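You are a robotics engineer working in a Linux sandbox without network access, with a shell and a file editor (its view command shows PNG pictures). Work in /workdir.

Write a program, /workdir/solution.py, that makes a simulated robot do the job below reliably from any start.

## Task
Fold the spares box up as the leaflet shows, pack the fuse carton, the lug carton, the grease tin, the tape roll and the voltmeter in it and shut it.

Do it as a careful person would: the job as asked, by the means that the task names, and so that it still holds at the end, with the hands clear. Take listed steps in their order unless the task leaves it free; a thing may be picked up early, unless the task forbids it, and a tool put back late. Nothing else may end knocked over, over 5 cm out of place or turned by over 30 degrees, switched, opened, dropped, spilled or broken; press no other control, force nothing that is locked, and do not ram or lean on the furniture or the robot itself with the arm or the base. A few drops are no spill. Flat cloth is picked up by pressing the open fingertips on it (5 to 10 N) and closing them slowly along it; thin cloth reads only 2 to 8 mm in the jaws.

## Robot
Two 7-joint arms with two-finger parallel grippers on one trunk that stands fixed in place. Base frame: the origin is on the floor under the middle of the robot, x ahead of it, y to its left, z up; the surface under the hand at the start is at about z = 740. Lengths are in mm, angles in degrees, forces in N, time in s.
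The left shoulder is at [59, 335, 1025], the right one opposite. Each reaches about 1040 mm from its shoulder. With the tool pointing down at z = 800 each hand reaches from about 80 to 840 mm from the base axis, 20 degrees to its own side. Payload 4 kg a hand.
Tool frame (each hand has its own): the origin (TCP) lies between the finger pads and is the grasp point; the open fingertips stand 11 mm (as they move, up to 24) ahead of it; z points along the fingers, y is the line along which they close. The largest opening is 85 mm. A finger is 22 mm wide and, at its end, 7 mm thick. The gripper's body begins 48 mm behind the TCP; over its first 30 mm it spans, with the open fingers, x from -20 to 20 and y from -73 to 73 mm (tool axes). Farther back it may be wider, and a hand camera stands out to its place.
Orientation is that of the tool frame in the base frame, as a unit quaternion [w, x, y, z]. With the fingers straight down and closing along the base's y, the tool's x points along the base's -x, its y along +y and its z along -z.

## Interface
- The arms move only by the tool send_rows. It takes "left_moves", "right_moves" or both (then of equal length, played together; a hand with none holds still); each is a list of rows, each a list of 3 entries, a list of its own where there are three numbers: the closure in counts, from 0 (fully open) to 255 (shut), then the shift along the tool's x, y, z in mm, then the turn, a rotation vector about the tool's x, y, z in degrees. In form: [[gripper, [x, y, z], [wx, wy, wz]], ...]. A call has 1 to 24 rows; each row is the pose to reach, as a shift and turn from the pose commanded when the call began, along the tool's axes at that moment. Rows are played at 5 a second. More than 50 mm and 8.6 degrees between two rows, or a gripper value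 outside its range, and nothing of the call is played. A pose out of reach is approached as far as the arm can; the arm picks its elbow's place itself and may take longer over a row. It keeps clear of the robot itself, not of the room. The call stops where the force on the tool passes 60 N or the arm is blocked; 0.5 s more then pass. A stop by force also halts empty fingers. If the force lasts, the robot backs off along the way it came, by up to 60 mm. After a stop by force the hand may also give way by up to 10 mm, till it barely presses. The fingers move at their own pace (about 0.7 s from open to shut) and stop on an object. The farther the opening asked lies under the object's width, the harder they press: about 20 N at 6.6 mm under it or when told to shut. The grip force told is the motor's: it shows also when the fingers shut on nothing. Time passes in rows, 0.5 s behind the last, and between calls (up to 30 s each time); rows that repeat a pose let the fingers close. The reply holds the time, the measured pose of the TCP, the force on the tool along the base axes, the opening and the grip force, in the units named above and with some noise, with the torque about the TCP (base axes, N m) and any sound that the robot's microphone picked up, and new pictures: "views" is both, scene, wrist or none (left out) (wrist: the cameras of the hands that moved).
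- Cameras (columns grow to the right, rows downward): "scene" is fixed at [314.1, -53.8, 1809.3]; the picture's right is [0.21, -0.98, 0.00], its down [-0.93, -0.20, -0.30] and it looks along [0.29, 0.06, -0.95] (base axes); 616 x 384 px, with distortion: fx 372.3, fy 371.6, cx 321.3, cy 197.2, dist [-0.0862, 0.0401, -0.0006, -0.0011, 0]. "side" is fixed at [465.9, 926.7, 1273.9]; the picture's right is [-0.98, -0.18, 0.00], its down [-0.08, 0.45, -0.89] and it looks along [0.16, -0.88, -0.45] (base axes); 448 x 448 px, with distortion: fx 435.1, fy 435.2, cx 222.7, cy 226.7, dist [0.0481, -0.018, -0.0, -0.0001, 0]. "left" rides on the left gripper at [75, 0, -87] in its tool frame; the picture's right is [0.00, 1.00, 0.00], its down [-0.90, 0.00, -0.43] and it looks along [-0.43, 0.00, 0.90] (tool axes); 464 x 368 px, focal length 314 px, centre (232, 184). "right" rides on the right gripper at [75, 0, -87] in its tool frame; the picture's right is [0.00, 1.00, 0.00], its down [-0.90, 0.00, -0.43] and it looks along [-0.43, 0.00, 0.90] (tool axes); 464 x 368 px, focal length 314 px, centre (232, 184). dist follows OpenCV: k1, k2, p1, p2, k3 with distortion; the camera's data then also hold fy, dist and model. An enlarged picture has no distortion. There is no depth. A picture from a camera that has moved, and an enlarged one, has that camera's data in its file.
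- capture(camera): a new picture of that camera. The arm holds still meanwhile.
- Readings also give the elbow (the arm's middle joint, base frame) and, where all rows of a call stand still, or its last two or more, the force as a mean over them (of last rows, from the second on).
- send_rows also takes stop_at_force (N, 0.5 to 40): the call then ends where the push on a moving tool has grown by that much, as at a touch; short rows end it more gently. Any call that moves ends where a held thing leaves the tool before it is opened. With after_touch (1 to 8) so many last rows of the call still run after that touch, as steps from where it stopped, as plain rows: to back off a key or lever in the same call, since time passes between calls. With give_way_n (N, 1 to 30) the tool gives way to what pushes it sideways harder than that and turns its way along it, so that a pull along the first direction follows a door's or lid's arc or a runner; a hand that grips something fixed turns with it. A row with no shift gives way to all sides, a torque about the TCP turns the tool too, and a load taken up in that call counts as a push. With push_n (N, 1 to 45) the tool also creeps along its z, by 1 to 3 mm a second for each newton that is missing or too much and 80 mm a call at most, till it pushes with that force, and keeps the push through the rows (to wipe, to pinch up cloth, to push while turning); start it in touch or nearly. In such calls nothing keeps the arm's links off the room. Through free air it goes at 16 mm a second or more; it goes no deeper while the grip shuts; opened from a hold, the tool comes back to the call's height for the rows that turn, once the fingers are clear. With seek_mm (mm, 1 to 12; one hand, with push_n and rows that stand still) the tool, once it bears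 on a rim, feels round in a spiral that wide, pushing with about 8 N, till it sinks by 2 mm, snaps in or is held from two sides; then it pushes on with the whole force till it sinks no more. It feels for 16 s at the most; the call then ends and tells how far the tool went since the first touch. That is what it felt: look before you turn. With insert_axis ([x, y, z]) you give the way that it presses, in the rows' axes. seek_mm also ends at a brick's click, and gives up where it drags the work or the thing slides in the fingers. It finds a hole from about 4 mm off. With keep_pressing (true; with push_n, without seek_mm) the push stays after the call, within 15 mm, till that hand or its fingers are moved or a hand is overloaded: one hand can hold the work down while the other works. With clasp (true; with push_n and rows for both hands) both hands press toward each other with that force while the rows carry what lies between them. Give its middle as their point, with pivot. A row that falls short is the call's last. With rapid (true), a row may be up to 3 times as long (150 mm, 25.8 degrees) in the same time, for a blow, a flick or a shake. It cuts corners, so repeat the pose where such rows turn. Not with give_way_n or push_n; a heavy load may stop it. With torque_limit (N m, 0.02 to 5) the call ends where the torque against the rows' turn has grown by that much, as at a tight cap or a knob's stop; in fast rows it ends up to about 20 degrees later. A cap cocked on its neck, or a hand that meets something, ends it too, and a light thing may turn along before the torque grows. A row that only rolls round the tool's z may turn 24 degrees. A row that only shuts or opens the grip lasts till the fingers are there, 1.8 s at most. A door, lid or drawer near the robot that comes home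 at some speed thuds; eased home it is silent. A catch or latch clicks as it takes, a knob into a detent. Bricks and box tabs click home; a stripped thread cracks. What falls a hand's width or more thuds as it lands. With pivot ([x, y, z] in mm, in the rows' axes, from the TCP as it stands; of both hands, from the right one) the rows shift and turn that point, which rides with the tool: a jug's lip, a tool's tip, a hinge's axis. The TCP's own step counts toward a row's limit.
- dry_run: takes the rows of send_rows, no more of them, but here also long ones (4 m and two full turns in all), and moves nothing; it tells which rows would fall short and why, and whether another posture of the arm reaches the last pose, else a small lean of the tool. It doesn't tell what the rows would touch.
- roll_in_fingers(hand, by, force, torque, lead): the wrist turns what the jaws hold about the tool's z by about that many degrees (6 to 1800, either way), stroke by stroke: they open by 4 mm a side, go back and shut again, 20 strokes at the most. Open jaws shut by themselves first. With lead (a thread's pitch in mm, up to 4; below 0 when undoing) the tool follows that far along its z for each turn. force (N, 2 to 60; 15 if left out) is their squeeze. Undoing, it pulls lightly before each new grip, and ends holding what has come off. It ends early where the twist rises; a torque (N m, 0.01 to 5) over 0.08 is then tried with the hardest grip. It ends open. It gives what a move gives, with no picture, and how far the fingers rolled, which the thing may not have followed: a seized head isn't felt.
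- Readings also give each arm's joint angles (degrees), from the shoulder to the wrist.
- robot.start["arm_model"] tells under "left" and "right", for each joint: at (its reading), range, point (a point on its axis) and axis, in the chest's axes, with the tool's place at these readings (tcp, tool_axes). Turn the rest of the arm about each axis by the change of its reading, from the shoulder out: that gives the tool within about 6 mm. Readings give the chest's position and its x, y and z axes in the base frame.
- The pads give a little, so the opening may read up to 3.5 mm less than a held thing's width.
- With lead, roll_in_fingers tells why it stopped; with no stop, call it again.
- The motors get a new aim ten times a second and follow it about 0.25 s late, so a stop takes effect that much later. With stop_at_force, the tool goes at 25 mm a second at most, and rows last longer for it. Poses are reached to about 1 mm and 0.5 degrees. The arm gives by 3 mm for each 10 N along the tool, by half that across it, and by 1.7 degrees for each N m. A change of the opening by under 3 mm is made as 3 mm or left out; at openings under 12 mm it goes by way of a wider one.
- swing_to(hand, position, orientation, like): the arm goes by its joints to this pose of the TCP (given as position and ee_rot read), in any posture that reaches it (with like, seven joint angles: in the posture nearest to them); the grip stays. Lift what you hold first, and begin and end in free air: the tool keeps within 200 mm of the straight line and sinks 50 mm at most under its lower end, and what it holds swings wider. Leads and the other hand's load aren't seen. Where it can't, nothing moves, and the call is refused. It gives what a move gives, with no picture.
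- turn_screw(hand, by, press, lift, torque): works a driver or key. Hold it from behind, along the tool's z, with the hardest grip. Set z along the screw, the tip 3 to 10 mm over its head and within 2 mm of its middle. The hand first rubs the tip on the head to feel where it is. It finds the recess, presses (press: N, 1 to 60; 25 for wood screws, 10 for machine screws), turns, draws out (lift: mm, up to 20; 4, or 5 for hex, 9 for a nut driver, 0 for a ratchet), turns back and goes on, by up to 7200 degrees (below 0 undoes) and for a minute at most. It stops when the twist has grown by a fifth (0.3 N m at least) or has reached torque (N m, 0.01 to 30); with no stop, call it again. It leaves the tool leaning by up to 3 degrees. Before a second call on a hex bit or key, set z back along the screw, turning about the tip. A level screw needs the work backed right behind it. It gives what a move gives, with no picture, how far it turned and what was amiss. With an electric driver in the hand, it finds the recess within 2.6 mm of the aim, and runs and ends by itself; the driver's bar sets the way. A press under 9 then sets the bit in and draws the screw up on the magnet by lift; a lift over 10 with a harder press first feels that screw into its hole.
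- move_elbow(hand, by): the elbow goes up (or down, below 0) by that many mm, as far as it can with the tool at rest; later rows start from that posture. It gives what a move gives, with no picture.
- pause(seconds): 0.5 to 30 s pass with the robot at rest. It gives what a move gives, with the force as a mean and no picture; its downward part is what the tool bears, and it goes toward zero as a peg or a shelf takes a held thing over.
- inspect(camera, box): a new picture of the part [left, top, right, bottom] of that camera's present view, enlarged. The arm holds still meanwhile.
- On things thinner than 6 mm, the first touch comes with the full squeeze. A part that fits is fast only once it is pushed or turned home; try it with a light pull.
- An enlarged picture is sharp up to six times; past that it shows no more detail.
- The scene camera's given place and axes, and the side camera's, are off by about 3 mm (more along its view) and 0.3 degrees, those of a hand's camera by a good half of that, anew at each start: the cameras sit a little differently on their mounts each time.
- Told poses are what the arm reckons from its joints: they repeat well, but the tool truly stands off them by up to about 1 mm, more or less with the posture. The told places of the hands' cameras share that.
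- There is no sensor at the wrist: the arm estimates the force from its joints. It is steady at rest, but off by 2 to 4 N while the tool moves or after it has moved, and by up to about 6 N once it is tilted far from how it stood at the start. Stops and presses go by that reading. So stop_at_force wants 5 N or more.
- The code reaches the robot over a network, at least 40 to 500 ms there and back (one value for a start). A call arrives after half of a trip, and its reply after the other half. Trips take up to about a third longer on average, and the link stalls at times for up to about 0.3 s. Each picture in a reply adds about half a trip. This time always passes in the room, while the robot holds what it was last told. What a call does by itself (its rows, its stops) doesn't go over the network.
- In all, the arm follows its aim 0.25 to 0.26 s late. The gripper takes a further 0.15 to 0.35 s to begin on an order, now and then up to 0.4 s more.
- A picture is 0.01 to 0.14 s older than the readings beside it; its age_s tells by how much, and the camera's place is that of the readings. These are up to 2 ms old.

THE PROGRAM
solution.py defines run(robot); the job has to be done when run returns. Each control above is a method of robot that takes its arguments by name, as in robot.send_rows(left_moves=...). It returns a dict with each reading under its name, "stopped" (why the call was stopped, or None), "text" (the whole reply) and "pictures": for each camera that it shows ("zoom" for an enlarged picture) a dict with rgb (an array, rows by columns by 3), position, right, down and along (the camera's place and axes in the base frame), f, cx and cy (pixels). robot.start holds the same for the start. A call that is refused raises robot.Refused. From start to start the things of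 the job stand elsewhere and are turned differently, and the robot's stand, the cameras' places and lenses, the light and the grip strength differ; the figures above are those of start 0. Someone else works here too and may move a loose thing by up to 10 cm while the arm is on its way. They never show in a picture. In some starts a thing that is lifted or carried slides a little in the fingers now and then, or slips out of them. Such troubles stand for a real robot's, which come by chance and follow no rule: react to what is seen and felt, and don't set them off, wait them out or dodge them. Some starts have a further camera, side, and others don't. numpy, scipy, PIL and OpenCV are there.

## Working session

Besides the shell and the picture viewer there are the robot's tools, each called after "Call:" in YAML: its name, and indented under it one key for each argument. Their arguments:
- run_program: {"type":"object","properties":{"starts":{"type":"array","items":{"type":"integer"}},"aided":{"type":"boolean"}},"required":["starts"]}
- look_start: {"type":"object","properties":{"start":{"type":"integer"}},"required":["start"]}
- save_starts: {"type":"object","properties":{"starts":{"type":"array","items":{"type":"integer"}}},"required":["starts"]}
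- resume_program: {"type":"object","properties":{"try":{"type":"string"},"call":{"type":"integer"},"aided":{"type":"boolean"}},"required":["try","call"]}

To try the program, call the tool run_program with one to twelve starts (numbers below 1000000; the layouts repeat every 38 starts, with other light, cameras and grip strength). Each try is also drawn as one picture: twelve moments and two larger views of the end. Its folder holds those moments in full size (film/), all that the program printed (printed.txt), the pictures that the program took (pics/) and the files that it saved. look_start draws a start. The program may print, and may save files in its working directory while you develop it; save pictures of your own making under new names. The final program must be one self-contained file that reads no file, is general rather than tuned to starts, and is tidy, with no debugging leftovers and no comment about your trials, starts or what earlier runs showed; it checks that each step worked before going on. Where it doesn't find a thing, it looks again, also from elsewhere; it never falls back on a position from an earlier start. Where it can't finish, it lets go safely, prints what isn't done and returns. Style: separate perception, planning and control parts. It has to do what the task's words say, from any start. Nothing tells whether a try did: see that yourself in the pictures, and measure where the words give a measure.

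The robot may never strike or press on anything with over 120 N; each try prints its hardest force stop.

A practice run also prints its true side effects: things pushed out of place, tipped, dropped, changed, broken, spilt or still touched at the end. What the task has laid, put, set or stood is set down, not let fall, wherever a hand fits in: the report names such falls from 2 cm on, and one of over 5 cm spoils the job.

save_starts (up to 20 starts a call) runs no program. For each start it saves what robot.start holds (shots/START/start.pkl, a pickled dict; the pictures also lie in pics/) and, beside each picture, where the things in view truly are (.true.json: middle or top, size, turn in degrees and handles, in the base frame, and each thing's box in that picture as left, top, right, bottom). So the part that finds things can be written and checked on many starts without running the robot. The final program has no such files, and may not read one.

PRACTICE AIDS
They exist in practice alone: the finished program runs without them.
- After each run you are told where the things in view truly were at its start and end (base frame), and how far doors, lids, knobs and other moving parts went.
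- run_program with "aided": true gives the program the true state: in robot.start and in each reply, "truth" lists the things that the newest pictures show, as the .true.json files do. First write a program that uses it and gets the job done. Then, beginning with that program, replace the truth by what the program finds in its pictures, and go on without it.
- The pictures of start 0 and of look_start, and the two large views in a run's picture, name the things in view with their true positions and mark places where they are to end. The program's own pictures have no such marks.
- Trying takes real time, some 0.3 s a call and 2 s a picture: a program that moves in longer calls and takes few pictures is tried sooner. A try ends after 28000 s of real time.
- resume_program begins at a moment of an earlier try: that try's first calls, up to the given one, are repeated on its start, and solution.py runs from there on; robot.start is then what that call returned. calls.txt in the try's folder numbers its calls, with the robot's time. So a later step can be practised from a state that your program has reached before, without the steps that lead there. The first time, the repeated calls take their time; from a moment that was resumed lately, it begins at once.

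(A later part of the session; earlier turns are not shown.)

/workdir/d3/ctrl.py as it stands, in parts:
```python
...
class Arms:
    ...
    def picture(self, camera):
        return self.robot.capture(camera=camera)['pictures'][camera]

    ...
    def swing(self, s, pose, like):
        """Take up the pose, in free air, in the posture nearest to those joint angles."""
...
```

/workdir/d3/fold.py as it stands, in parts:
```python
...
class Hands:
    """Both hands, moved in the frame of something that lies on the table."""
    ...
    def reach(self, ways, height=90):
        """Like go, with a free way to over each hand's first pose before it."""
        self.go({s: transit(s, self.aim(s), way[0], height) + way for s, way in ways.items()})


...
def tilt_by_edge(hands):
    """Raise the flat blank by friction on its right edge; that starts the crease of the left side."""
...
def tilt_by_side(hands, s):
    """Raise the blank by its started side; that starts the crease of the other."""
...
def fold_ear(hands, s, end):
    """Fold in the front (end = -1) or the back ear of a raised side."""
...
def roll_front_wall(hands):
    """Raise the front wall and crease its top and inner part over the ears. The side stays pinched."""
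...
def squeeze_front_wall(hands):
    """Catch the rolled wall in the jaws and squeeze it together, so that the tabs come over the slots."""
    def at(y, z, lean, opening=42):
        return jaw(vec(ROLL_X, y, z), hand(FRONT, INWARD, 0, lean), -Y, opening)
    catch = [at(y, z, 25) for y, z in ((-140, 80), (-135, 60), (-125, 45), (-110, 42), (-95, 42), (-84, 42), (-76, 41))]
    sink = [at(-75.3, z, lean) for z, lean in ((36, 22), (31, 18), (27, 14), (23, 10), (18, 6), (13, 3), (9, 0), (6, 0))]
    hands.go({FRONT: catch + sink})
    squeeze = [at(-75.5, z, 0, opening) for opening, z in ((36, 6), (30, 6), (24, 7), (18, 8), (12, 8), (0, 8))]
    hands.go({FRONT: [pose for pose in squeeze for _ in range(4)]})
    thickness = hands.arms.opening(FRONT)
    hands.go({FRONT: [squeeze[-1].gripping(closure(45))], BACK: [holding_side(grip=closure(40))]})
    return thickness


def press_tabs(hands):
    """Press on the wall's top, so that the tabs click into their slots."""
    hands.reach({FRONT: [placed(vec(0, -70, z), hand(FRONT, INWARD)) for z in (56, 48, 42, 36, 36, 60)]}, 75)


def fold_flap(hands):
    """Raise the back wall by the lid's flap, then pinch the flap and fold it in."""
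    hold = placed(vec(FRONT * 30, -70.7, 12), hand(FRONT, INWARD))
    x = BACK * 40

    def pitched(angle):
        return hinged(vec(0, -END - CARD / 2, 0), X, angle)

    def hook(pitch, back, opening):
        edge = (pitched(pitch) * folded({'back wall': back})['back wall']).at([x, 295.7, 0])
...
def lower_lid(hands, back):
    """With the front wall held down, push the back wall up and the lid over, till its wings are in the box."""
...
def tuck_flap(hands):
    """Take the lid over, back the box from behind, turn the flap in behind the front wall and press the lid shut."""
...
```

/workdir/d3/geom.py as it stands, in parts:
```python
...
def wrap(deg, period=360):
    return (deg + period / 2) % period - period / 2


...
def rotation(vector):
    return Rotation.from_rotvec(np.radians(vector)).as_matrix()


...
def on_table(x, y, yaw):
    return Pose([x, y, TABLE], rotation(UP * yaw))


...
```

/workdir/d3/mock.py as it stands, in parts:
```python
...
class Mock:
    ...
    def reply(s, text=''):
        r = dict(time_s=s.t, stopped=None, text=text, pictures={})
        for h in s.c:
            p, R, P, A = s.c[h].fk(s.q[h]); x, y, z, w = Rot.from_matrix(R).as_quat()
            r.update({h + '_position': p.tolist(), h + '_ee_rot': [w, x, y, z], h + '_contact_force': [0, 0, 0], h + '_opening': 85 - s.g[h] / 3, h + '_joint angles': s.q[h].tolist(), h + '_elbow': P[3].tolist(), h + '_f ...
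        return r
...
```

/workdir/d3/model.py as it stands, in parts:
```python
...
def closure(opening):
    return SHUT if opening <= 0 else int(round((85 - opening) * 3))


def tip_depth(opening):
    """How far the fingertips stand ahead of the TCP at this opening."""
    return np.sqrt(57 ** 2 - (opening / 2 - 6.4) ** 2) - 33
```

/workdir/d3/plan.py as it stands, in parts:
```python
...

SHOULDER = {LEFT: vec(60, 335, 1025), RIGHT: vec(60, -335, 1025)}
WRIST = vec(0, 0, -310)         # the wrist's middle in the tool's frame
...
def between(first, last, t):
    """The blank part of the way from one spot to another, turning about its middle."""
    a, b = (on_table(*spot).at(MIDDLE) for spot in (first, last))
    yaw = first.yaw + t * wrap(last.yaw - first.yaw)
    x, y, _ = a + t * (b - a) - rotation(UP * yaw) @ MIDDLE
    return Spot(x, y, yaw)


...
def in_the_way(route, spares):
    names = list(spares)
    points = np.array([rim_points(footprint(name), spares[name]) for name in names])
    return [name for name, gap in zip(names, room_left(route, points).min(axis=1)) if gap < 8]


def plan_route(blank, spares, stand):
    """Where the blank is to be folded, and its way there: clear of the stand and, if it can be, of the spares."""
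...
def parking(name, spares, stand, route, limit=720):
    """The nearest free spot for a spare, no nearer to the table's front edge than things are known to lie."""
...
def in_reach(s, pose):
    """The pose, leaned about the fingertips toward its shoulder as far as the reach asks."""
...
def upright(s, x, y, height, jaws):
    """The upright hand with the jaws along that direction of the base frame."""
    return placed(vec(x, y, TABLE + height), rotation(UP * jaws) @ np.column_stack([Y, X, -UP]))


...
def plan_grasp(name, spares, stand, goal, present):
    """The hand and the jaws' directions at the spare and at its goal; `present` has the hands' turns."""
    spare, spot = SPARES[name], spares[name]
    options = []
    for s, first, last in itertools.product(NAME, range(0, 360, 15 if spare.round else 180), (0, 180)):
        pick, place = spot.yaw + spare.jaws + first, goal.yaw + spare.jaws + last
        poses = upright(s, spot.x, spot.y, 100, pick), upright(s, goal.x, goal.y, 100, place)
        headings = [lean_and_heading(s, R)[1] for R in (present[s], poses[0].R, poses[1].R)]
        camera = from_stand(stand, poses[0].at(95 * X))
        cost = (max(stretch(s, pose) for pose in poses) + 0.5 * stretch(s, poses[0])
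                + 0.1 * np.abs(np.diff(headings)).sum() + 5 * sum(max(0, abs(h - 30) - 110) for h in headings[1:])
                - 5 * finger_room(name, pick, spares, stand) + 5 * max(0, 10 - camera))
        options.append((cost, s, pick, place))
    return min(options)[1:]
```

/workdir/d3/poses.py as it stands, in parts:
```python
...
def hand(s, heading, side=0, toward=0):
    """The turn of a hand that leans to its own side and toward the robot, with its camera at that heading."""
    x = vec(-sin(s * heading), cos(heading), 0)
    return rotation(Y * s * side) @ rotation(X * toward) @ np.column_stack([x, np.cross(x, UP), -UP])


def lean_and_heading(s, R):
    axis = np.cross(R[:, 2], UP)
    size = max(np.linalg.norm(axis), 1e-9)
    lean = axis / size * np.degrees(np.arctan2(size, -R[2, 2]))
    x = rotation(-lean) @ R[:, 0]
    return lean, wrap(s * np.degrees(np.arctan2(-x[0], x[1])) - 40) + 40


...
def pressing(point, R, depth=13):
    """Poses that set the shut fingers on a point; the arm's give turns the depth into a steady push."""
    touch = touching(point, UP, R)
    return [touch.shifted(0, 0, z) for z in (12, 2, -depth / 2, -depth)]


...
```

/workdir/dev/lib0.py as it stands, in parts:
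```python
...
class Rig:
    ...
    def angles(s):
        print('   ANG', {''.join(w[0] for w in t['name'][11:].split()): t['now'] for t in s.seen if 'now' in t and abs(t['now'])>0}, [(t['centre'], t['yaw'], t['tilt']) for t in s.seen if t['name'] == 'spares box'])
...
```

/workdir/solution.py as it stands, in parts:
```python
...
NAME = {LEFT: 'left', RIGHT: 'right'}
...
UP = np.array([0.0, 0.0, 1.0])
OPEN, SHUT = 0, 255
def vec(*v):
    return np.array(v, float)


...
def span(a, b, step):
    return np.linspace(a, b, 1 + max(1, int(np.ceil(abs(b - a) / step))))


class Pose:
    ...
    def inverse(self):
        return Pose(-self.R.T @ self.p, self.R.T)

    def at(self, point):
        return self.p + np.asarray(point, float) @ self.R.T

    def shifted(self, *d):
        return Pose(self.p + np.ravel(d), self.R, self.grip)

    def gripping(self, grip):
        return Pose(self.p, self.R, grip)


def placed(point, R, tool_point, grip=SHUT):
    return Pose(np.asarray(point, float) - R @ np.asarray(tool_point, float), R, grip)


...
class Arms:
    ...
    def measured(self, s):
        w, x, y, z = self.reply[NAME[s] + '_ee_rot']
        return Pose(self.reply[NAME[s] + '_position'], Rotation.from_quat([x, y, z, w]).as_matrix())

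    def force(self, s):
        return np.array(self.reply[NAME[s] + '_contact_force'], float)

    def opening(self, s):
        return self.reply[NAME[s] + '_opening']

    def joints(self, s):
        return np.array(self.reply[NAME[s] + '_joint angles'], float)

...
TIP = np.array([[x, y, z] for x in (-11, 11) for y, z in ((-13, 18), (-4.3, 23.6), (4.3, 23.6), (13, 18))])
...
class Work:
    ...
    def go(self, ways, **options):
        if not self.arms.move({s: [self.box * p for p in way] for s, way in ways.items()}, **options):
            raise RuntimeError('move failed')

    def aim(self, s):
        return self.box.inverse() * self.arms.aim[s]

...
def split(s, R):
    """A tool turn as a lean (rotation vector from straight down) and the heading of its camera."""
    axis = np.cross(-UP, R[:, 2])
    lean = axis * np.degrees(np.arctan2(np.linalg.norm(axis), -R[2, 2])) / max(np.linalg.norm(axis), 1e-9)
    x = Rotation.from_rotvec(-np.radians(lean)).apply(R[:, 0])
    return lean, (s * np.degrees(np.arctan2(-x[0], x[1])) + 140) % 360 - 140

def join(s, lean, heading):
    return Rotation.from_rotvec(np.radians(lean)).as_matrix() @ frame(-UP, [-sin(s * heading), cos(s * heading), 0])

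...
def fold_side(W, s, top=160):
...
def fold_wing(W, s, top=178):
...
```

```bash
cd /workdir; cat > d3/job.py <<'EOF'

# ======================================================================== control: sliding and carrying

POSTURE = vec(-9, 21, 0, 75, -25, 88, 101)      # joint angles for the survey pose with the elbow up
WORK = on_table(0, 0, SQUARE)                   # the base frame with the box's directions
HOVER = 95                                      # height of the fingertips while a spare is looked at or carried
GRASP = 6                                       # height of the fingertips over the foot of a held spare


def survey_pose(s):
    return placed(vec(s * 250, 520, 340), hand(s, INWARD, 25))


def take_posture(arms):
    """Bring both hands high over the table, cameras inward, elbows up and wrists the right way round."""
    hands, ways = Hands(arms, WORK), {}
    for s in NAME:
        here = hands.aim(s)
        here = here.shifted(0, 0, max(0, 240 - here.at(TIP)[2]))
        lean, heading = lean_and_heading(s, here.R)
        roll = min((INWARD - heading + k for k in (-360, 0, 360)), key=lambda roll: abs(arms.joints(s)[6] + roll - POSTURE[6]))
        ways[s] = [Pose(here.p, rotation(lean) @ hand(s, heading + part), SHUT) for part in span(0, roll, 92)] + [survey_pose(s)]
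    hands.go(ways)
    for s in NAME:
        if np.abs(arms.joints(s) - POSTURE).max() > 25:
            arms.swing(s, arms.aim[s], POSTURE)


def drag_blank(arms, first, last):
    """Press two fingers on the blank and slide it."""
    turn = wrap(last.yaw - first.yaw)
    across = rotation(UP * (SQUARE - first.yaw - turn / 2)) @ X
    spots = [between(first, last, t) for t in span(0, 1, 15 / max(30, np.hypot(last.x - first.x, last.y - first.y) + 2 * abs(turn)))]

    def way(s):
        points = [WORK.inverse().at(on_table(*spot).at(MIDDLE + s * 80 * across + CARD * UP)) for spot in spots]
        touches = [pressing(point, hand(s, INWARD, 35), 9) for point in points]
        return touches[0] + [touch[-1] for touch in touches + touches[-1:]] + touches[-1][2::-1]
    hands, ways = Hands(arms, WORK), {s: way(s) for s in NAME}
    hands.reach({s: way[:1] for s, way in ways.items()}, 60)
    hands.go({s: way[1:] for s, way in ways.items()})


def over(s, spot, jaws, height, opening):
    """The hand over a spot, with its fingertips at that height and its jaws along that direction."""
    pose = upright(s, spot.x, spot.y, height + tip_depth(opening) - TIP[2], jaws)
    return WORK.inverse() * in_reach(s, pose).gripping(closure(opening))


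# ======================================================================== the job


class Unfinished(Exception):
    """The job can't be carried on."""


class Job:
    def __init__(self, robot):
        self.arms = Arms(robot)
        self.eyes = Eyes(self.arms)

    @property
    def hands(self):
        return Hands(self.arms, on_table(*self.eyes.box))

    def angle(self, crease):
        return self.eyes.angles.get(crease, 0)

    def survey(self):
        Hands(self.arms, WORK).reach({s: [survey_pose(s)] for s in NAME}, 100)
        self.eyes.survey()

    def overlook(self, expected, y=60):
        """Look down on the box from both sides, and measure its place and these creases."""
        self.hands.reach({s: [placed(vec(s * 100, y, 190), hand(s, INWARD, 38))] for s in NAME}, 110)
        self.eyes.look_at_box(expected)

    # ---------------------------------------------------------------- making room

    def place_blank(self):
        eyes = self.eyes
        route = plan_route(eyes.box, eyes.spares, eyes.stand)[1:]
        note('route', eyes.box, route, eyes.stand)
        for _ in range(14):
            here, goal = eyes.box, route[0]
            blockers = in_the_way([here] + route, eyes.spares)
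            turn = abs(wrap(goal.yaw - here.yaw))
            if blockers:
                name = blockers[0]
                self.carry(name, parking(name, eyes.spares, eyes.stand, [here] + route))
            elif np.hypot(goal.x - here.x, goal.y - here.y) > 15 or turn > 5:
                drag_blank(self.arms, here, between(here, goal, 1 / np.ceil(max(turn, 1) / 60)))
            elif len(route) > 1:
                route.pop(0)
                continue
            else:
                return
            self.survey()
        raise Unfinished('the blank could not be brought into place')

    def carry(self, name, goal, floor=0):
        eyes, arms, hands = self.eyes, self.arms, Hands(self.arms, WORK)
        spare = SPARES[name]
        s, pick, place = plan_grasp(name, eyes.spares, eyes.stand, goal, {s: hands.aim(s).R for s in NAME})
        width = spare.width if spare.jaws else spare.length
        spot = eyes.spares[name]
        note('carry', name, NAME[s], spot, pick, goal, place)
        hands.reach({s: [over(s, spot, pick, HOVER, width + 14)], -s: [survey_pose(-s).shifted(-s * 50, 0, -100)]}, HOVER)
        eyes.look_at_spare(s, name)
        if not spare.round:
            pick += wrap(eyes.spares[name].yaw - spot.yaw, 180)
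        spot = eyes.spares[name]
        hands.go({s: [over(s, spot, pick, z, width + 14) for z in (45, 22, GRASP, GRASP)]})
        hands.go({s: [hands.aim(s).gripping(closure(width - 9))]})
        note('opening', arms.opening(s), width)
        hands.go({s: [hands.aim(s).shifted(0, 0, z) for z in (15, 45, HOVER - GRASP)]})
        eyes.look_at_spare(s, name)
        hands.reach({s: [over(s, goal, place, 75, width).gripping(closure(width - 9))]}, HOVER - 10)
        eyes.look_at_spare(s, name)
        hands.go({s: [over(s, goal, place, floor + z, width).gripping(closure(width - 9)) for z in (45, 22, 12, GRASP - 1, GRASP - 1)]})
        hands.go({s: [hands.aim(s).gripping(closure(width + 7))]})
        hands.go({s: [hands.aim(s).shifted(0, 0, z) for z in (20, 55, HOVER)]})
        eyes.look_at_spare(s, name)

    # ---------------------------------------------------------------- folding

    def fold_sides(self):
        sides = {s: NAME[s] + ' side' for s in NAME}
        for _ in range(7):
            started = [s for s in NAME if self.angle(sides[s]) >= 8]
            left = [s for s in NAME if self.angle(sides[s]) < 70]
            if not left:
                return
            if not started:
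                tilt_by_edge(self.hands)
            elif len(started) == 1:
                tilt_by_side(self.hands, started[0])
            else:
                for s in left:
                    fold_side(self.hands, s)
            self.overlook({})
        raise Unfinished('the sides are not folded up')

    def fold_ears(self):
        for s in NAME:
            for _ in range(3):
                left = [end for end, word in ((-1, 'front'), (1, 'back')) if self.angle(f'{NAME[s]} {word} ear') < 65]
                if not left:
                    break
                for end in left:
                    fold_ear(self.hands, s, end)
                self.overlook({})

    def lock_front_wall(self):
        roll_front_wall(self.hands)
        note('thickness', squeeze_front_wall(self.hands))
        press_tabs(self.hands)
        note('clicks', self.arms.clicks)
        self.overlook({})

    def fold_lid(self):
        fold_flap(self.hands)
        self.overlook({}, 130)
        for s in NAME:
            fold_wing(self.hands, s, self.angle('back wall'))
        self.overlook({}, 130)

    def pack(self):
        for name, spare in SPARES.items():
            box = self.eyes.box
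            self.carry(name, Spot(*on_table(*box).at([*spare.place, 0])[:2], box.yaw + spare.yaw), CARD)
        self.overlook({})

    def shut(self):
        lower_lid(self.hands, self.angle('back wall'))
        self.eyes.look_at_box({})
        tuck_flap(self.hands)
        self.overlook({})

    def run(self):
        self.eyes.survey()
        take_posture(self.arms)
        self.eyes.survey()
        for step in (self.place_blank, self.fold_sides, self.fold_ears, self.lock_front_wall, self.fold_lid, self.pack, self.shut):
            note('STEP', step.__name__)
            step()


def run(robot):
    try:
        Job(robot).run()
    except (Blocked, Unfinished) as reason:
        print('Not finished:', reason)
EOF
cat > d3/dbg.py <<'EOF'

import pickle, time
np.set_printoptions(precision=1, suppress=True, linewidth=200)
D = dict(n=0, truth={}, looks=0, log=open('log.txt', 'w'), t0=time.time(), aims={})
def note(*a):
    line = ' '.join(re.sub(r'np\.float64\(([^)]*)\)', r'\1', re.sub(r'(\d\.\d)\d+', r'\1', str(x))) for x in a)
    print(line); print(line, file=D['log'], flush=True)
def ang(T):
    return ' '.join(f"{''.join(w[0] for w in t['name'][11:].split())}={t['now']:.0f}" for t in T if 'now' in t and abs(t['now']) > 1.4) + ''.join(f" B{t['centre'][0]:.0f},{t['centre'][1]:.0f},{t['centre'][2]:.0f}/{t['yaw']:.0f}/{t['tilt']}" for t in T if t['name'] == 'spares box')
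def remember(r):
    for t in r.get('truth') or []: D['truth'][t['name']] = t
_call, _picture, _send = Arms.call, Arms.picture, Arms.send
def _logged(arms, control, **kw):
    _call(arms, control, **kw); r = arms.reply; D['n'] += 1; remember(r)
    t = D['truth'].get('spares box'); B = on_table(*t['centre'][:2], t['yaw']) if t else D.get('frame', Pose([0, 0, 740], np.eye(3)))
    out = f"#{D['n']} {r['time_s']:.0f}s {control[:5]}"
    for s in NAME:
        m = B.inverse() * arms.measured(s); F = B.R.T @ arms.force(s)
        out += f" {NAME[s][0].upper()}({','.join(f'{v:.0f}' for v in m.at([0,0,23.6]))}) F({','.join(f'{v:.0f}' for v in F)})" + (f" op{arms.opening(s):.0f}" if 1 < arms.opening(s) < 84 else '') + ' j' + ','.join(f'{v:.0f}' for v in arms.joints(s)[[2, 4, 5, 6]])
    extra = [l[:170] for l in r['text'].split('\n') if l and not l.startswith(('left_', 'right_', 'time_s', 'chest', 'left joints', 'right joints', 'stopped in', 'stops so', 'all rows', 'played', 'done', 'truth'))]
    line = ' '.join([out, ang(r.get('truth') or []), (r['stopped'] or '')[:140], *extra])
    print(line, file=D['log'], flush=True)
    if r['stopped'] or 'out of reach' in r['text']: print(line)
def _shot(arms, camera):
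    r = arms.robot.capture(camera=camera); D['n'] += 1; remember(r); D['last'] = r
    return r['pictures'][camera]
Arms.call, Arms.picture = _logged, _shot
EOF
cat > d3/trueeyes.py <<'EOF'

class Eyes:
    def __init__(self, arms):
        self.arms, self.box, self.angles, self.spares, self.stand = arms, None, {}, {}, None
        remember(arms.robot.start)

    def look(self, kind, cameras, **more):
        pictures = {c: self.arms.picture(c) for c in cameras}
        T = D['truth']; t = T['spares box']
        prior = dict(box=self.box and tuple(self.box), angles=dict(self.angles), spares={k: tuple(v) for k, v in self.spares.items()})
        self.box = Spot(*t['centre'][:2], t['yaw'])
        self.angles = {k[11:]: t['now'] for k, t in T.items() if 'now' in t}
        self.spares = {k: Spot(*T[k]['centre'][:2], T[k]['yaw']) for k in SPARES if k in T}
        if 'leaflet' in T:
            t = T['leaflet']; self.stand = Spot(*on_table(*t['centre'][:2], t['yaw']).at([210, -96.5, 0])[:2], t['yaw'] + 180)
        D['looks'] += 1
        a = self.arms
        pickle.dump(dict(kind=kind, pictures=pictures, truth=dict(T), prior=prior, call=D['n'], hands={s: (a.measured(s).p, a.measured(s).R, a.opening(s)) for s in NAME}, **more), open(f"look{D['looks']:02d}.pkl", 'wb'))
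        note(f"look{D['looks']} #{D['n']} {D['last']['time_s']:.0f}s/{time.time() - D['t0']:.0f}", kind, *([ang(T.values())] if 'name' not in more else [more['name'], T[more['name']]['centre'], T[more['name']]['yaw'], T[more['name']]['tilt'], a.opening(more['s'])]))

    def survey(self):
        if self.box is None:
            return self.look('start', ['scene'])
        self.look('survey', ['left', 'right', 'scene'])

    def look_at_box(self, expected):
        self.look('box', ['left', 'right', 'scene'])

    def look_at_spare(self, s, name):
        self.look('spare', [NAME[s]], s=s, name=name)
EOF
cat > d3/mk.py <<'EOF'
import sys, ast
src = ''.join(open('/workdir/d3/' + a + '.py').read() for a in sys.argv[1:])
ast.parse(src); open('/workdir/solution.py', 'w').write(src)
EOF
python d3/mk.py geom model poses plan ctrl fold dbg trueeyes job
cat > tmp/t3.py <<'EOF'
import sys,json,glob,time,os; sys.path.insert(0,'/workdir/d3')
from mock import *
os.chdir('/tmp')
exec(''.join(open(f'/workdir/d3/{n}.py').read() for n in ('geom','model','poses','plan','ctrl','fold','job')))
def truth(n):
    T={}
    for f in glob.glob(f'/workdir/shots/{n}/pics/*.true.json'):
        for t in json.load(open(f))['things']: T[t['name']]=t
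    return T
LOG=[]
def note(*a): LOG.append(a)
class Eyes:
    def __init__(s,arms):
        T=truth(N); t=T['spares box']; s.box=Spot(*t['centre'][:2],t['yaw']); s.angles={}
        s.spares={k:Spot(*T[k]['centre'][:2],T[k]['yaw']) for k in SPARES if k in T}; s.stand=None
        if 'leaflet' in T:
            t=T['leaflet']; s.stand=Spot(*on_table(*t['centre'][:2],t['yaw']).at([210,-96.5,0])[:2],t['yaw']+180)
        globals()['E']=s
    def survey(s): pass
    def look_at_box(s,e): pass
    def look_at_spare(s,*a): pass
_drag=drag_blank
def drag_blank(arms,a,b): _drag(arms,a,b); E.box=b; LOG.append(('drag',))
_carry=Job.carry
def carry(self,name,goal,floor=0): _carry(self,name,goal,floor); E.spares[name]=goal
Job.carry=carry
for N in map(int,sys.argv[1:]):
    m=Mock(N); LOG.clear(); t0=time.process_time()
    try:
        j=Job(m); take_posture(j.arms); t1=m.t; j.place_blank(); t2=m.t; k=len(m.trace)
        if len(E.spares)==5: j.pack()
        msg='ok'
    except (Blocked,Unfinished) as e: msg=str(e)+j.arms.reply['text']+str(LOG[-1]); t2=0
    r=[l for l in LOG if l[0]=='route'][0]
    Q={h:np.array([d[h][0] for _,d in m.trace[15:]]) for h in('left','right')}
    print(N,len(E.spares),np.round(r[1]),'->',np.round(r[2]).tolist(),[l[1][:4]+l[2][0] if l[0]=='carry' else 'D' for l in LOG if l[0] in('carry','drag')],f'{t1:.0f} {t2:.0f} {m.t:.0f} cpu{time.process_time()-t0:.1f}',msg)
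EOF
python tmp/t3.py $(seq 0 37)
```

```text
0 5 [515. -73. -80.] -> [[495.0, -80.0, -90.0]] ['voltr', 'D', 'voltr'] 8 0 46 cpu0.4 a pose is out of reachright row 2 out of reach [ -2.  53.  -6.  59.   5.  69. 175.]('opening', 27.0, 36)
1 5 [597. -42. -76.] -> [[485.0, -50.0, -90.0]] ['D', 'voltr', 'taper'] 14 0 43 cpu0.5 a pose is out of reachright row 5 out of reach [ -6.  30. -12. 107.   9.  45. 175.]('carry', 'tape roll', 'right', Spot(x=481.0, y=-308.0, yaw=-82.0), 98.0, Spot(x=np.float64(509.0), y=np.float64(-46.99999999999999), yaw=np.float64(-90.0)), np.float64(90.0))
2 5 [ 576.   68. -100.] -> [[495.0, -40.0, -90.0]] ['voltr'] 4 0 8 cpu0.4 a pose is out of reachright row 7 out of reach [-24.  27. -33.  77.  -6.  78. 175.]('carry', 'voltmeter', 'right', Spot(x=616.0, y=-195.0, yaw=3.0), 93.0, Spot(x=np.float64(614.0), y=np.float64(-280.0), yaw=3.0), 93.0)
3 5 [ 580.  -12. -140.] -> [[485.0, -50.0, -90.0]] ['taper', 'fusel', 'D', 'voltr', 'taper', 'greal', 'fuser'] 14 0 111 cpu1.0 a pose is out of reachright row 6 out of reach [-53.  53. -85.  85.  30.  77. 175.]('carry', 'fuse carton', 'right', Spot(x=np.float64(289.0), y=np.float64(100.0), yaw=119.0), 119.0, Spot(x=np.float64(454.0), y=np.float64(-94.0), yaw=np.float64(-90.0)), np.float64(90.0))
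4 5 [493.  21. -90.] -> [[495.0, -20.0, -90.0]] ['D', 'voltr', 'taper', 'greal', 'fusel', 'lug l'] 4 13 91 cpu0.7 ok
5 5 [ 586.   -1. -116.] -> [[495.0, -40.0, -90.0]] ['taper', 'fusel', 'D', 'voltr', 'taper', 'greal', 'fusel', 'lug l'] 8 52 133 cpu0.9 ok
6 5 [479.  -5. -95.] -> [[495.0, -40.0, -90.0]] ['D', 'voltr', 'taper', 'greal', 'fusel', 'lug l'] 9 18 95 cpu0.7 ok
7 5 [524. -95. -96.] -> [[485.0, -180.0, -90.0]] ['taper', 'D', 'voltr'] 4 0 41 cpu0.5 a pose is out of reachright row 3 out of reach [-21.  19. -15. 127.   9.  35. 175.]('opening', 27.0, 36)
8 5 [485. -36. -97.] -> [[505.0, -40.0, -90.0]] ['D', 'voltr'] 2 0 15 cpu0.3 a pose is out of reachright row 7 out of reach [-45.  53. -95.  78.  38.  88. 175.]('carry', 'voltmeter', 'right', Spot(x=539.0, y=-316.0, yaw=-144.0), 126.0, Spot(x=np.float64(528.0), y=np.float64(-100.0), yaw=np.float64(0.0)), np.float64(90.0))
9 5 [ 587.   19. -140.] -> [[495.0, -40.0, -90.0]] ['taper'] 9 0 13 cpu0.5 a pose is out of reachright row 6 out of reach [-45.  38. -75.  74.  14.  84. 175.]('carry', 'tape roll', 'right', Spot(x=395.0, y=-108.0, yaw=116.0), 116.0, Spot(x=np.float64(490.0), y=np.float64(-310.0), yaw=116.0), 116.0)
10 5 [538. -72. -66.] -> [[495.0, -60.0, -90.0]] ['D', 'voltr'] 9 0 22 cpu0.4 a pose is out of reachright row 14 out of reach [-16.  68. -63.  50.  56.  85. 175.]('carry', 'voltmeter', 'right', Spot(x=708.0, y=-296.0, yaw=-156.0), 114.0, Spot(x=np.float64(518.0), y=np.float64(-120.0), yaw=np.float64(0.0)), np.float64(90.0))
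11 5 [575. -79. -92.] -> [[495.0, -110.0, -90.0]] ['taper', 'D', 'voltr', 'taper'] 9 0 53 cpu0.5 a pose is out of reachright row 4 out of reach [-15.  24. -21. 119.  13.  39. 175.]('carry', 'tape roll', 'right', Spot(x=np.float64(414.0), y=np.float64(-320.0), yaw=74.0), 104.0, Spot(x=np.float64(519.0), y=np.float64(-107.0), yaw=np.float64(-90.0)), np.float64(90.0))
12 5 [ 389.   22. -103.] -> [[495.0, -40.0, -90.0]] ['taper', 'D', 'voltr'] 14 0 45 cpu0.5 a pose is out of reachright row 7 out of reach [-38.  32. -56.  79.   6.  78. 175.]('carry', 'voltmeter', 'right', Spot(x=538.0, y=-278.0, yaw=12.0), 102.0, Spot(x=np.float64(518.0), y=np.float64(-100.0), yaw=np.float64(0.0)), np.float64(90.0))
13 5 [ 589.   -6. -145.] -> [[495.0, -80.0, -90.0]] ['voltr', 'D', 'voltr', 'taper', 'greal', 'fusel', 'lug l'] 4 33 114 cpu1.0 ok
14 5 [ 578.  -54. -122.] -> [[495.0, -50.0, -90.0]] ['D', 'voltr', 'taper'] 8 0 36 cpu0.5 a pose is out of reachright row 4 out of reach [ -5.  41. -16.  85.  13.  56. 175.]('carry', 'tape roll', 'right', Spot(x=584.0, y=-288.0, yaw=-77.0), 103.0, Spot(x=np.float64(519.0), y=np.float64(-46.99999999999999), yaw=np.float64(-90.0)), np.float64(90.0))
15 5 [558.  60. -85.] -> [[495.0, -40.0, -90.0]] ['voltr', 'taper', 'D', 'voltr', 'taper', 'greal', 'fusel', 'lug l'] 9 52 130 cpu0.8 ok
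16 5 [ 364.   13. -103.] -> [[495.0, -80.0, -90.0]] ['voltr', 'D', 'voltr', 'taper', 'greal', 'fusel', 'lug l'] 3 32 110 cpu0.8 ok
17 5 [ 409. -111.  -94.] -> [[475.0, -90.0, -90.0]] ['lug l', 'D', 'voltr', 'taper'] 15 0 60 cpu0.5 a pose is out of reachright row 6 out of reach [-27.  39. -25.  92.  19.  53. 175.]('carry', 'tape roll', 'right', Spot(x=543.0, y=-424.0, yaw=18.0), 93.0, Spot(x=np.float64(499.0), y=np.float64(-87.0), yaw=np.float64(-90.0)), np.float64(90.0))
18 5 [494.  27. -95.] -> [[495.0, 10.0, -90.0]] ['D', 'voltr'] 4 0 17 cpu0.4 a pose is out of reachright row 6 out of reach [-40.  31. -58.  74.   1.  83. 175.]('carry', 'voltmeter', 'right', Spot(x=359.0, y=-177.0, yaw=-166.0), 104.0, Spot(x=np.float64(518.0), y=np.float64(-49.99999999999999), yaw=np.float64(0.0)), np.float64(90.0))
19 5 [503. -53. -95.] -> [[495.0, -130.0, -90.0]] ['voltr', 'D', 'voltr'] 14 0 51 cpu0.4 a pose is out of reachright row 2 out of reach [ -5.  39.  -6.  89.   5.  53. 175.]('opening', 27.0, 36)
20 5 [ 478.    8. -114.] -> [[495.0, -80.0, -90.0]] ['taper'] 10 0 14 cpu0.4 a pose is out of reachright row 6 out of reach [-36.  28. -47.  74.  -5.  83. 175.]('carry', 'tape roll', 'right', Spot(x=492.0, y=-215.0, yaw=-85.0), 95.0, Spot(x=np.float64(417.0), y=np.float64(-290.0), yaw=-85.0), 95.0)
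21 5 [369.  82. -97.] -> [[485.0, -20.0, -90.0]] ['voltr', 'D', 'voltr', 'taper', 'greal', 'fusel', 'lug l'] 4 31 111 cpu0.8 ok
22 5 [ 427. -103.  -88.] -> [[495.0, -110.0, -90.0]] ['D', 'voltr'] 9 0 29 cpu0.3 a pose is out of reachright row 3 out of reach [-31.  28. -22. 112.  15.  42. 175.]('opening', 27.0, 36)
23 5 [633. -25. 105.] -> [[505.0, -90.0, -90.0]] ['voltr', 'D', 'D', 'D', 'voltr', 'taper', 'greal', 'fusel', 'lug l'] 14 63 143 cpu1.3 ok
24 5 [ 555.    8. -149.] -> [[495.0, -110.0, -90.0]] ['voltr', 'taper', 'D', 'voltr'] 9 0 59 cpu0.7 a pose is out of reachright row 6 out of reach [-27.  25. -30.  85.  -5.  73. 175.]('carry', 'voltmeter', 'right', Spot(x=np.float64(498.0), y=np.float64(-380.0), yaw=-5.0), 85.0, Spot(x=np.float64(518.0), y=np.float64(-170.0), yaw=np.float64(0.0)), np.float64(90.0))
25 5 [ 530.   17. -113.] -> [[495.0, -20.0, -90.0]] ['voltr', 'D', 'voltr', 'taper', 'greal', 'fusel', 'lug l'] 8 34 114 cpu0.8 ok
26 5 [ 540.   87. -102.] -> [[495.0, -40.0, -90.0]] ['voltr', 'taper'] 4 0 25 cpu0.5 a pose is out of reachright row 6 out of reach [-45.  39. -75.  74.  14.  84. 175.]('carry', 'tape roll', 'right', Spot(x=416.0, y=-107.0, yaw=122.0), 122.0, Spot(x=np.float64(416.0), y=np.float64(-250.0), yaw=122.0), 122.0)
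27 5 [585.  76. -98.] -> [[495.0, 0.0, -90.0]] ['D', 'voltr', 'taper', 'greal', 'fusel', 'lug l'] 4 14 94 cpu0.7 ok
28 5 [ 397.   47. -106.] -> [[485.0, -80.0, -90.0]] ['voltr', 'D', 'voltr', 'taper', 'greal', 'fusel'] 9 0 86 cpu0.8 a pose is out of reachleft row 20 out of reach [-30.  43. -45.  94.  35.  57. 175.]('carry', 'fuse carton', 'left', Spot(x=539.0, y=352.0, yaw=-115.0), 65.0, Spot(x=np.float64(454.0), y=np.float64(-124.0), yaw=np.float64(-90.0)), np.float64(-90.0))
29 5 [ 564.  -45. -108.] -> [[495.0, -50.0, -90.0]] ['D', 'voltr', 'taper', 'greal', 'fusel', 'lug l'] 9 19 101 cpu0.7 ok
30 5 [589. -81. -90.] -> [[495.0, -60.0, -90.0]] ['D', 'voltr', 'taper'] 8 0 36 cpu0.4 a pose is out of reachright row 6 out of reach [ -6.  45.  -9.  76.   8.  60. 175.]('carry', 'tape roll', 'right', Spot(x=623.0, y=-342.0, yaw=-29.0), 91.0, Spot(x=np.float64(519.0), y=np.float64(-56.99999999999999), yaw=np.float64(-90.0)), np.float64(90.0))
31 5 [458.  12. -96.] -> [[495.0, -10.0, -90.0]] ['lug l', 'D', 'voltr'] 2 0 34 cpu0.4 a pose is out of reachright row 7 out of reach [-44.  51. -91.  77.  35.  86. 175.]('carry', 'voltmeter', 'right', Spot(x=568.0, y=-279.0, yaw=34.0), 124.0, Spot(x=np.float64(518.0), y=np.float64(-70.0), yaw=np.float64(0.0)), np.float64(90.0))
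32 5 [ 559.  -46. -109.] -> [[495.0, -50.0, -90.0]] ['taper'] 14 0 18 cpu0.4 a pose is out of reachright row 7 out of reach [-43.  37. -69.  79.  14.  78. 175.]('carry', 'tape roll', 'right', Spot(x=513.0, y=-265.0, yaw=109.0), 109.0, Spot(x=np.float64(510.0), y=np.float64(-320.0), yaw=109.0), 109.0)
33 5 [ 518. -137.  172.] -> [[495.0, -60.0, -90.0]] ['greal', 'D', 'D', 'voltr', 'taper'] 4 0 67 cpu0.9 a pose is out of reachright row 7 out of reach [-40.  16. -39. 136.  18.  33. 175.]('carry', 'tape roll', 'right', Spot(x=308.0, y=-359.0, yaw=-166.0), 104.0, Spot(x=np.float64(519.0), y=np.float64(-56.99999999999998), yaw=np.float64(270.0)), np.float64(450.0))
34 5 [ 559.   91. -110.] -> [[495.0, -10.0, -90.0]] ['voltr', 'D', 'voltr', 'taper', 'greal', 'fusel'] 4 0 79 cpu0.7 a pose is out of reachleft row 19 out of reach [-30.  39. -42.  99.  32.  53. 175.]('carry', 'fuse carton', 'left', Spot(x=514.0, y=359.0, yaw=68.0), 68.0, Spot(x=np.float64(464.0), y=np.float64(-54.00000000000001), yaw=np.float64(-90.0)), np.float64(-90.0))
35 5 [ 446.  -69. -118.] -> [[495.0, -50.0, -90.0]] ['D', 'voltr', 'taper'] 9 0 36 cpu0.5 a pose is out of reachright row 5 out of reach [-13.  28. -20. 111.  14.  43. 175.]('carry', 'tape roll', 'right', Spot(x=457.0, y=-318.0, yaw=-47.0), 103.0, Spot(x=np.float64(519.0), y=np.float64(-46.99999999999999), yaw=np.float64(-90.0)), np.float64(90.0))
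36 5 [388.  59. -70.] -> [[495.0, -50.0, -90.0]] ['voltr'] 4 0 8 cpu0.4 a pose is out of reachright row 7 out of reach [-34.  32. -57.  77.   6.  77. 175.]('carry', 'voltmeter', 'right', Spot(x=585.0, y=-46.0, yaw=17.0), 107.0, Spot(x=np.float64(608.0), y=np.float64(-290.0), yaw=17.0), 107.0)
37 5 [526.   6. -97.] -> [[495.0, -20.0, -90.0]] ['D', 'voltr', 'taper', 'greal', 'fusel', 'lug l'] 9 18 94 cpu0.6 ok
```

```bash
cd /workdir; python - <<'EOF'
import re
p='d3/plan.py'; s=open(p).read()
s=s.replace('''    """The hand and the jaws' directions at the spare and at its goal; `present` has the hands' turns."""''','''    """The hand and the jaws' directions at the spare and at its goal; `present` has the hands' poses."""''')
s=s.replace("headings = [lean_and_heading(s, R)[1] for R in (present[s], poses[0].R, poses[1].R)]","headings = [lean_and_heading(s, WORK.R.T @ pose.R)[1] for pose in (present[s], *poses)]")
s=s.replace("SHOULDER = {","WORK = on_table(0, 0, SQUARE)   # the base frame with the directions of a box that lies square\nSHOULDER = {",1)
open(p,'w').write(s)
p='d3/job.py'; s=open(p).read()
s=s.replace("WORK = on_table(0, 0, SQUARE)                   # the base frame with the box's directions\n","")
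s=s.replace("{s: hands.aim(s).R for s in NAME})","arms.aim)")
open(p,'w').write(s)
EOF
python tmp/t3.py $(seq 0 37) | cut -c1-330
```

```text
0 5 [515. -73. -80.] -> [[495.0, -80.0, -90.0]] ['voltr', 'D', 'voltr', 'taper', 'greal', 'fusel', 'lug l'] 8 36 117 cpu0.7 ok
1 5 [597. -42. -76.] -> [[485.0, -50.0, -90.0]] ['D', 'voltr', 'taper', 'greal', 'fusel', 'lug l'] 14 25 103 cpu0.7 ok
2 5 [ 576.   68. -100.] -> [[495.0, -40.0, -90.0]] ['voltr', 'taper', 'lug l', 'D', 'voltr', 'taper', 'greal', 'fusel', 'lug l'] 4 66 143 cpu0.9 ok
3 5 [ 580.  -12. -140.] -> [[485.0, -50.0, -90.0]] ['taper', 'fusel', 'D', 'voltr', 'taper', 'greal', 'fuser', 'lug l'] 14 62 141 cpu1.0 ok
4 5 [493.  21. -90.] -> [[495.0, -20.0, -90.0]] ['D', 'voltr', 'taper', 'greal', 'fusel', 'lug l'] 4 13 90 cpu0.6 ok
5 5 [ 586.   -1. -116.] -> [[495.0, -40.0, -90.0]] ['taper', 'fusel', 'D', 'voltr', 'taper', 'greal', 'fusel', 'lug l'] 8 52 131 cpu0.8 ok
6 5 [479.  -5. -95.] -> [[495.0, -40.0, -90.0]] ['D', 'voltr', 'taper', 'greal', 'fusel', 'lug l'] 9 18 95 cpu0.6 ok
7 5 [524. -95. -96.] -> [[485.0, -180.0, -90.0]] ['taper', 'D', 'voltr', 'taper', 'grear', 'fusel', 'lug l'] 4 30 110 cpu0.8 ok
8 5 [485. -36. -97.] -> [[505.0, -40.0, -90.0]] ['D', 'voltr', 'taper', 'greal', 'fusel', 'lug l'] 2 11 89 cpu0.6 ok
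9 5 [ 587.   19. -140.] -> [[495.0, -40.0, -90.0]] ['taper', 'lug l', 'D', 'voltr', 'taper', 'greal', 'fusel', 'lug l'] 9 55 132 cpu1.0 ok
10 5 [538. -72. -66.] -> [[495.0, -60.0, -90.0]] ['D', 'voltr', 'taper', 'greal', 'fusel', 'lug l'] 9 19 98 cpu0.6 ok
11 5 [575. -79. -92.] -> [[495.0, -110.0, -90.0]] ['taper', 'D', 'voltr', 'taper', 'greal', 'fusel', 'lug l'] 9 37 112 cpu0.7 ok
12 5 [ 389.   22. -103.] -> [[495.0, -40.0, -90.0]] ['taper', 'D', 'voltr', 'taper', 'greal', 'fusel', 'lug l'] 14 42 119 cpu0.8 ok
13 5 [ 589.   -6. -145.] -> [[495.0, -80.0, -90.0]] ['voltr', 'D', 'voltr', 'taper', 'greal', 'fusel', 'lug l'] 4 33 115 cpu1.0 ok
14 5 [ 578.  -54. -122.] -> [[495.0, -50.0, -90.0]] ['D', 'voltr', 'taper', 'greal', 'fusel', 'lug l'] 8 19 97 cpu0.7 ok
15 5 [558.  60. -85.] -> [[495.0, -40.0, -90.0]] ['voltr', 'taper', 'D', 'voltr', 'taper', 'greal', 'fusel', 'lug l'] 9 53 130 cpu0.8 ok
16 5 [ 364.   13. -103.] -> [[495.0, -80.0, -90.0]] ['voltr', 'D', 'voltr', 'taper', 'greal', 'fusel', 'lug l'] 3 32 111 cpu0.9 ok
17 5 [ 409. -111.  -94.] -> [[475.0, -90.0, -90.0]] ['lug l', 'D', 'voltr', 'taper', 'greal', 'fusel', 'lug l'] 15 43 119 cpu0.7 ok
18 5 [494.  27. -95.] -> [[495.0, 10.0, -90.0]] ['D', 'voltr', 'taper', 'greal', 'fusel', 'lug l'] 4 13 91 cpu0.7 ok
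19 5 [503. -53. -95.] -> [[495.0, -130.0, -90.0]] ['voltr', 'D', 'voltr', 'taper', 'greal', 'fusel', 'lug l'] 14 43 120 cpu0.7 ok
20 5 [ 478.    8. -114.] -> [[495.0, -80.0, -90.0]] ['taper', 'D', 'voltr', 'taper', 'greal', 'fusel', 'lug l'] 10 38 116 cpu0.9 ok
21 5 [369.  82. -97.] -> [[485.0, -20.0, -90.0]] ['voltr', 'D', 'voltr', 'taper', 'greal', 'fusel', 'lug l'] 4 31 111 cpu0.9 ok
22 5 [ 427. -103.  -88.] -> [[495.0, -110.0, -90.0]] ['D', 'voltr', 'taper', 'greal', 'fusel', 'lug l'] 9 19 97 cpu0.6 ok
23 5 [633. -25. 105.] -> [[505.0, -90.0, -90.0]] ['voltr', 'D', 'D', 'D', 'voltr', 'taper', 'greal', 'fusel', 'lug l'] 14 63 142 cpu1.3 ok
24 5 [ 555.    8. -149.] -> [[495.0, -110.0, -90.0]] ['voltr', 'taper', 'D', 'voltr', 'taper', 'greal', 'fusel', 'lug l'] 9 56 136 cpu1.1 ok
25 5 [ 530.   17. -113.] -> [[495.0, -20.0, -90.0]] ['voltr', 'D', 'voltr', 'taper', 'greal', 'fusel', 'lug l'] 8 34 111 cpu0.8 ok
26 5 [ 540.   87. -102.] -> [[495.0, -40.0, -90.0]] ['voltr', 'taper', 'D', 'voltr', 'taper', 'greal', 'fusel', 'lug l'] 4 50 130 cpu0.9 ok
27 5 [585.  76. -98.] -> [[495.0, 0.0, -90.0]] ['D', 'voltr', 'taper', 'greal', 'fusel', 'lug l'] 4 14 94 cpu0.7 ok
28 5 [ 397.   47. -106.] -> [[485.0, -80.0, -90.0]] ['voltr', 'D', 'voltr', 'taper', 'greal', 'fusel', 'lug l'] 9 36 117 cpu0.8 ok
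29 5 [ 564.  -45. -108.] -> [[495.0, -50.0, -90.0]] ['D', 'voltr', 'taper', 'greal', 'fusel', 'lug l'] 9 19 97 cpu0.7 ok
30 5 [589. -81. -90.] -> [[495.0, -60.0, -90.0]] ['D', 'voltr', 'taper', 'greal', 'fusel', 'lug l'] 8 19 98 cpu0.7 ok
31 5 [458.  12. -96.] -> [[495.0, -10.0, -90.0]] ['lug l', 'D', 'voltr', 'taper', 'greal', 'fusel', 'lug l'] 2 28 106 cpu0.7 ok
32 5 [ 559.  -46. -109.] -> [[495.0, -50.0, -90.0]] ['taper', 'D', 'voltr', 'taper', 'greal', 'fusel', 'lug l'] 14 42 119 cpu0.9 ok
33 5 [ 518. -137.  172.] -> [[495.0, -60.0, -90.0]] ['greal', 'D', 'D', 'voltr', 'taper', 'greal', 'fusel', 'lug l'] 4 44 123 cpu1.2 ok
34 5 [ 559.   91. -110.] -> [[495.0, -10.0, -90.0]] ['voltr', 'D', 'voltr', 'taper', 'greal', 'fusel', 'lug l'] 4 30 108 cpu0.9 ok
35 5 [ 446.  -69. -118.] -> [[495.0, -50.0, -90.0]] ['D', 'voltr', 'taper', 'greal', 'fusel', 'lug l'] 9 19 97 cpu0.7 ok
36 5 [388.  59. -70.] -> [[495.0, -50.0, -90.0]] ['voltr', 'taper', 'D', 'voltr', 'taper', 'greal', 'fusel', 'lug l'] 4 52 131 cpu1.0 ok
37 5 [526.   6. -97.] -> [[495.0, -20.0, -90.0]] ['D', 'voltr', 'taper', 'greal', 'fusel', 'lug l'] 9 18 95 cpu0.6 ok
```

```bash
cd /workdir; python - <<'EOF'
p='d3/job.py'; s=open(p).read()
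s=s.replace("""            fold_wing(self.hands, s, self.angle('back wall'))
        self.overlook({}, 130)""","""            fold_wing(self.hands, s, self.angle('back wall'))
            self.overlook({}, 130)""")
open(p,'w').write(s)
EOF
python d3/mk.py geom model poses plan ctrl fold dbg trueeyes job
```

```text
(no output)
```

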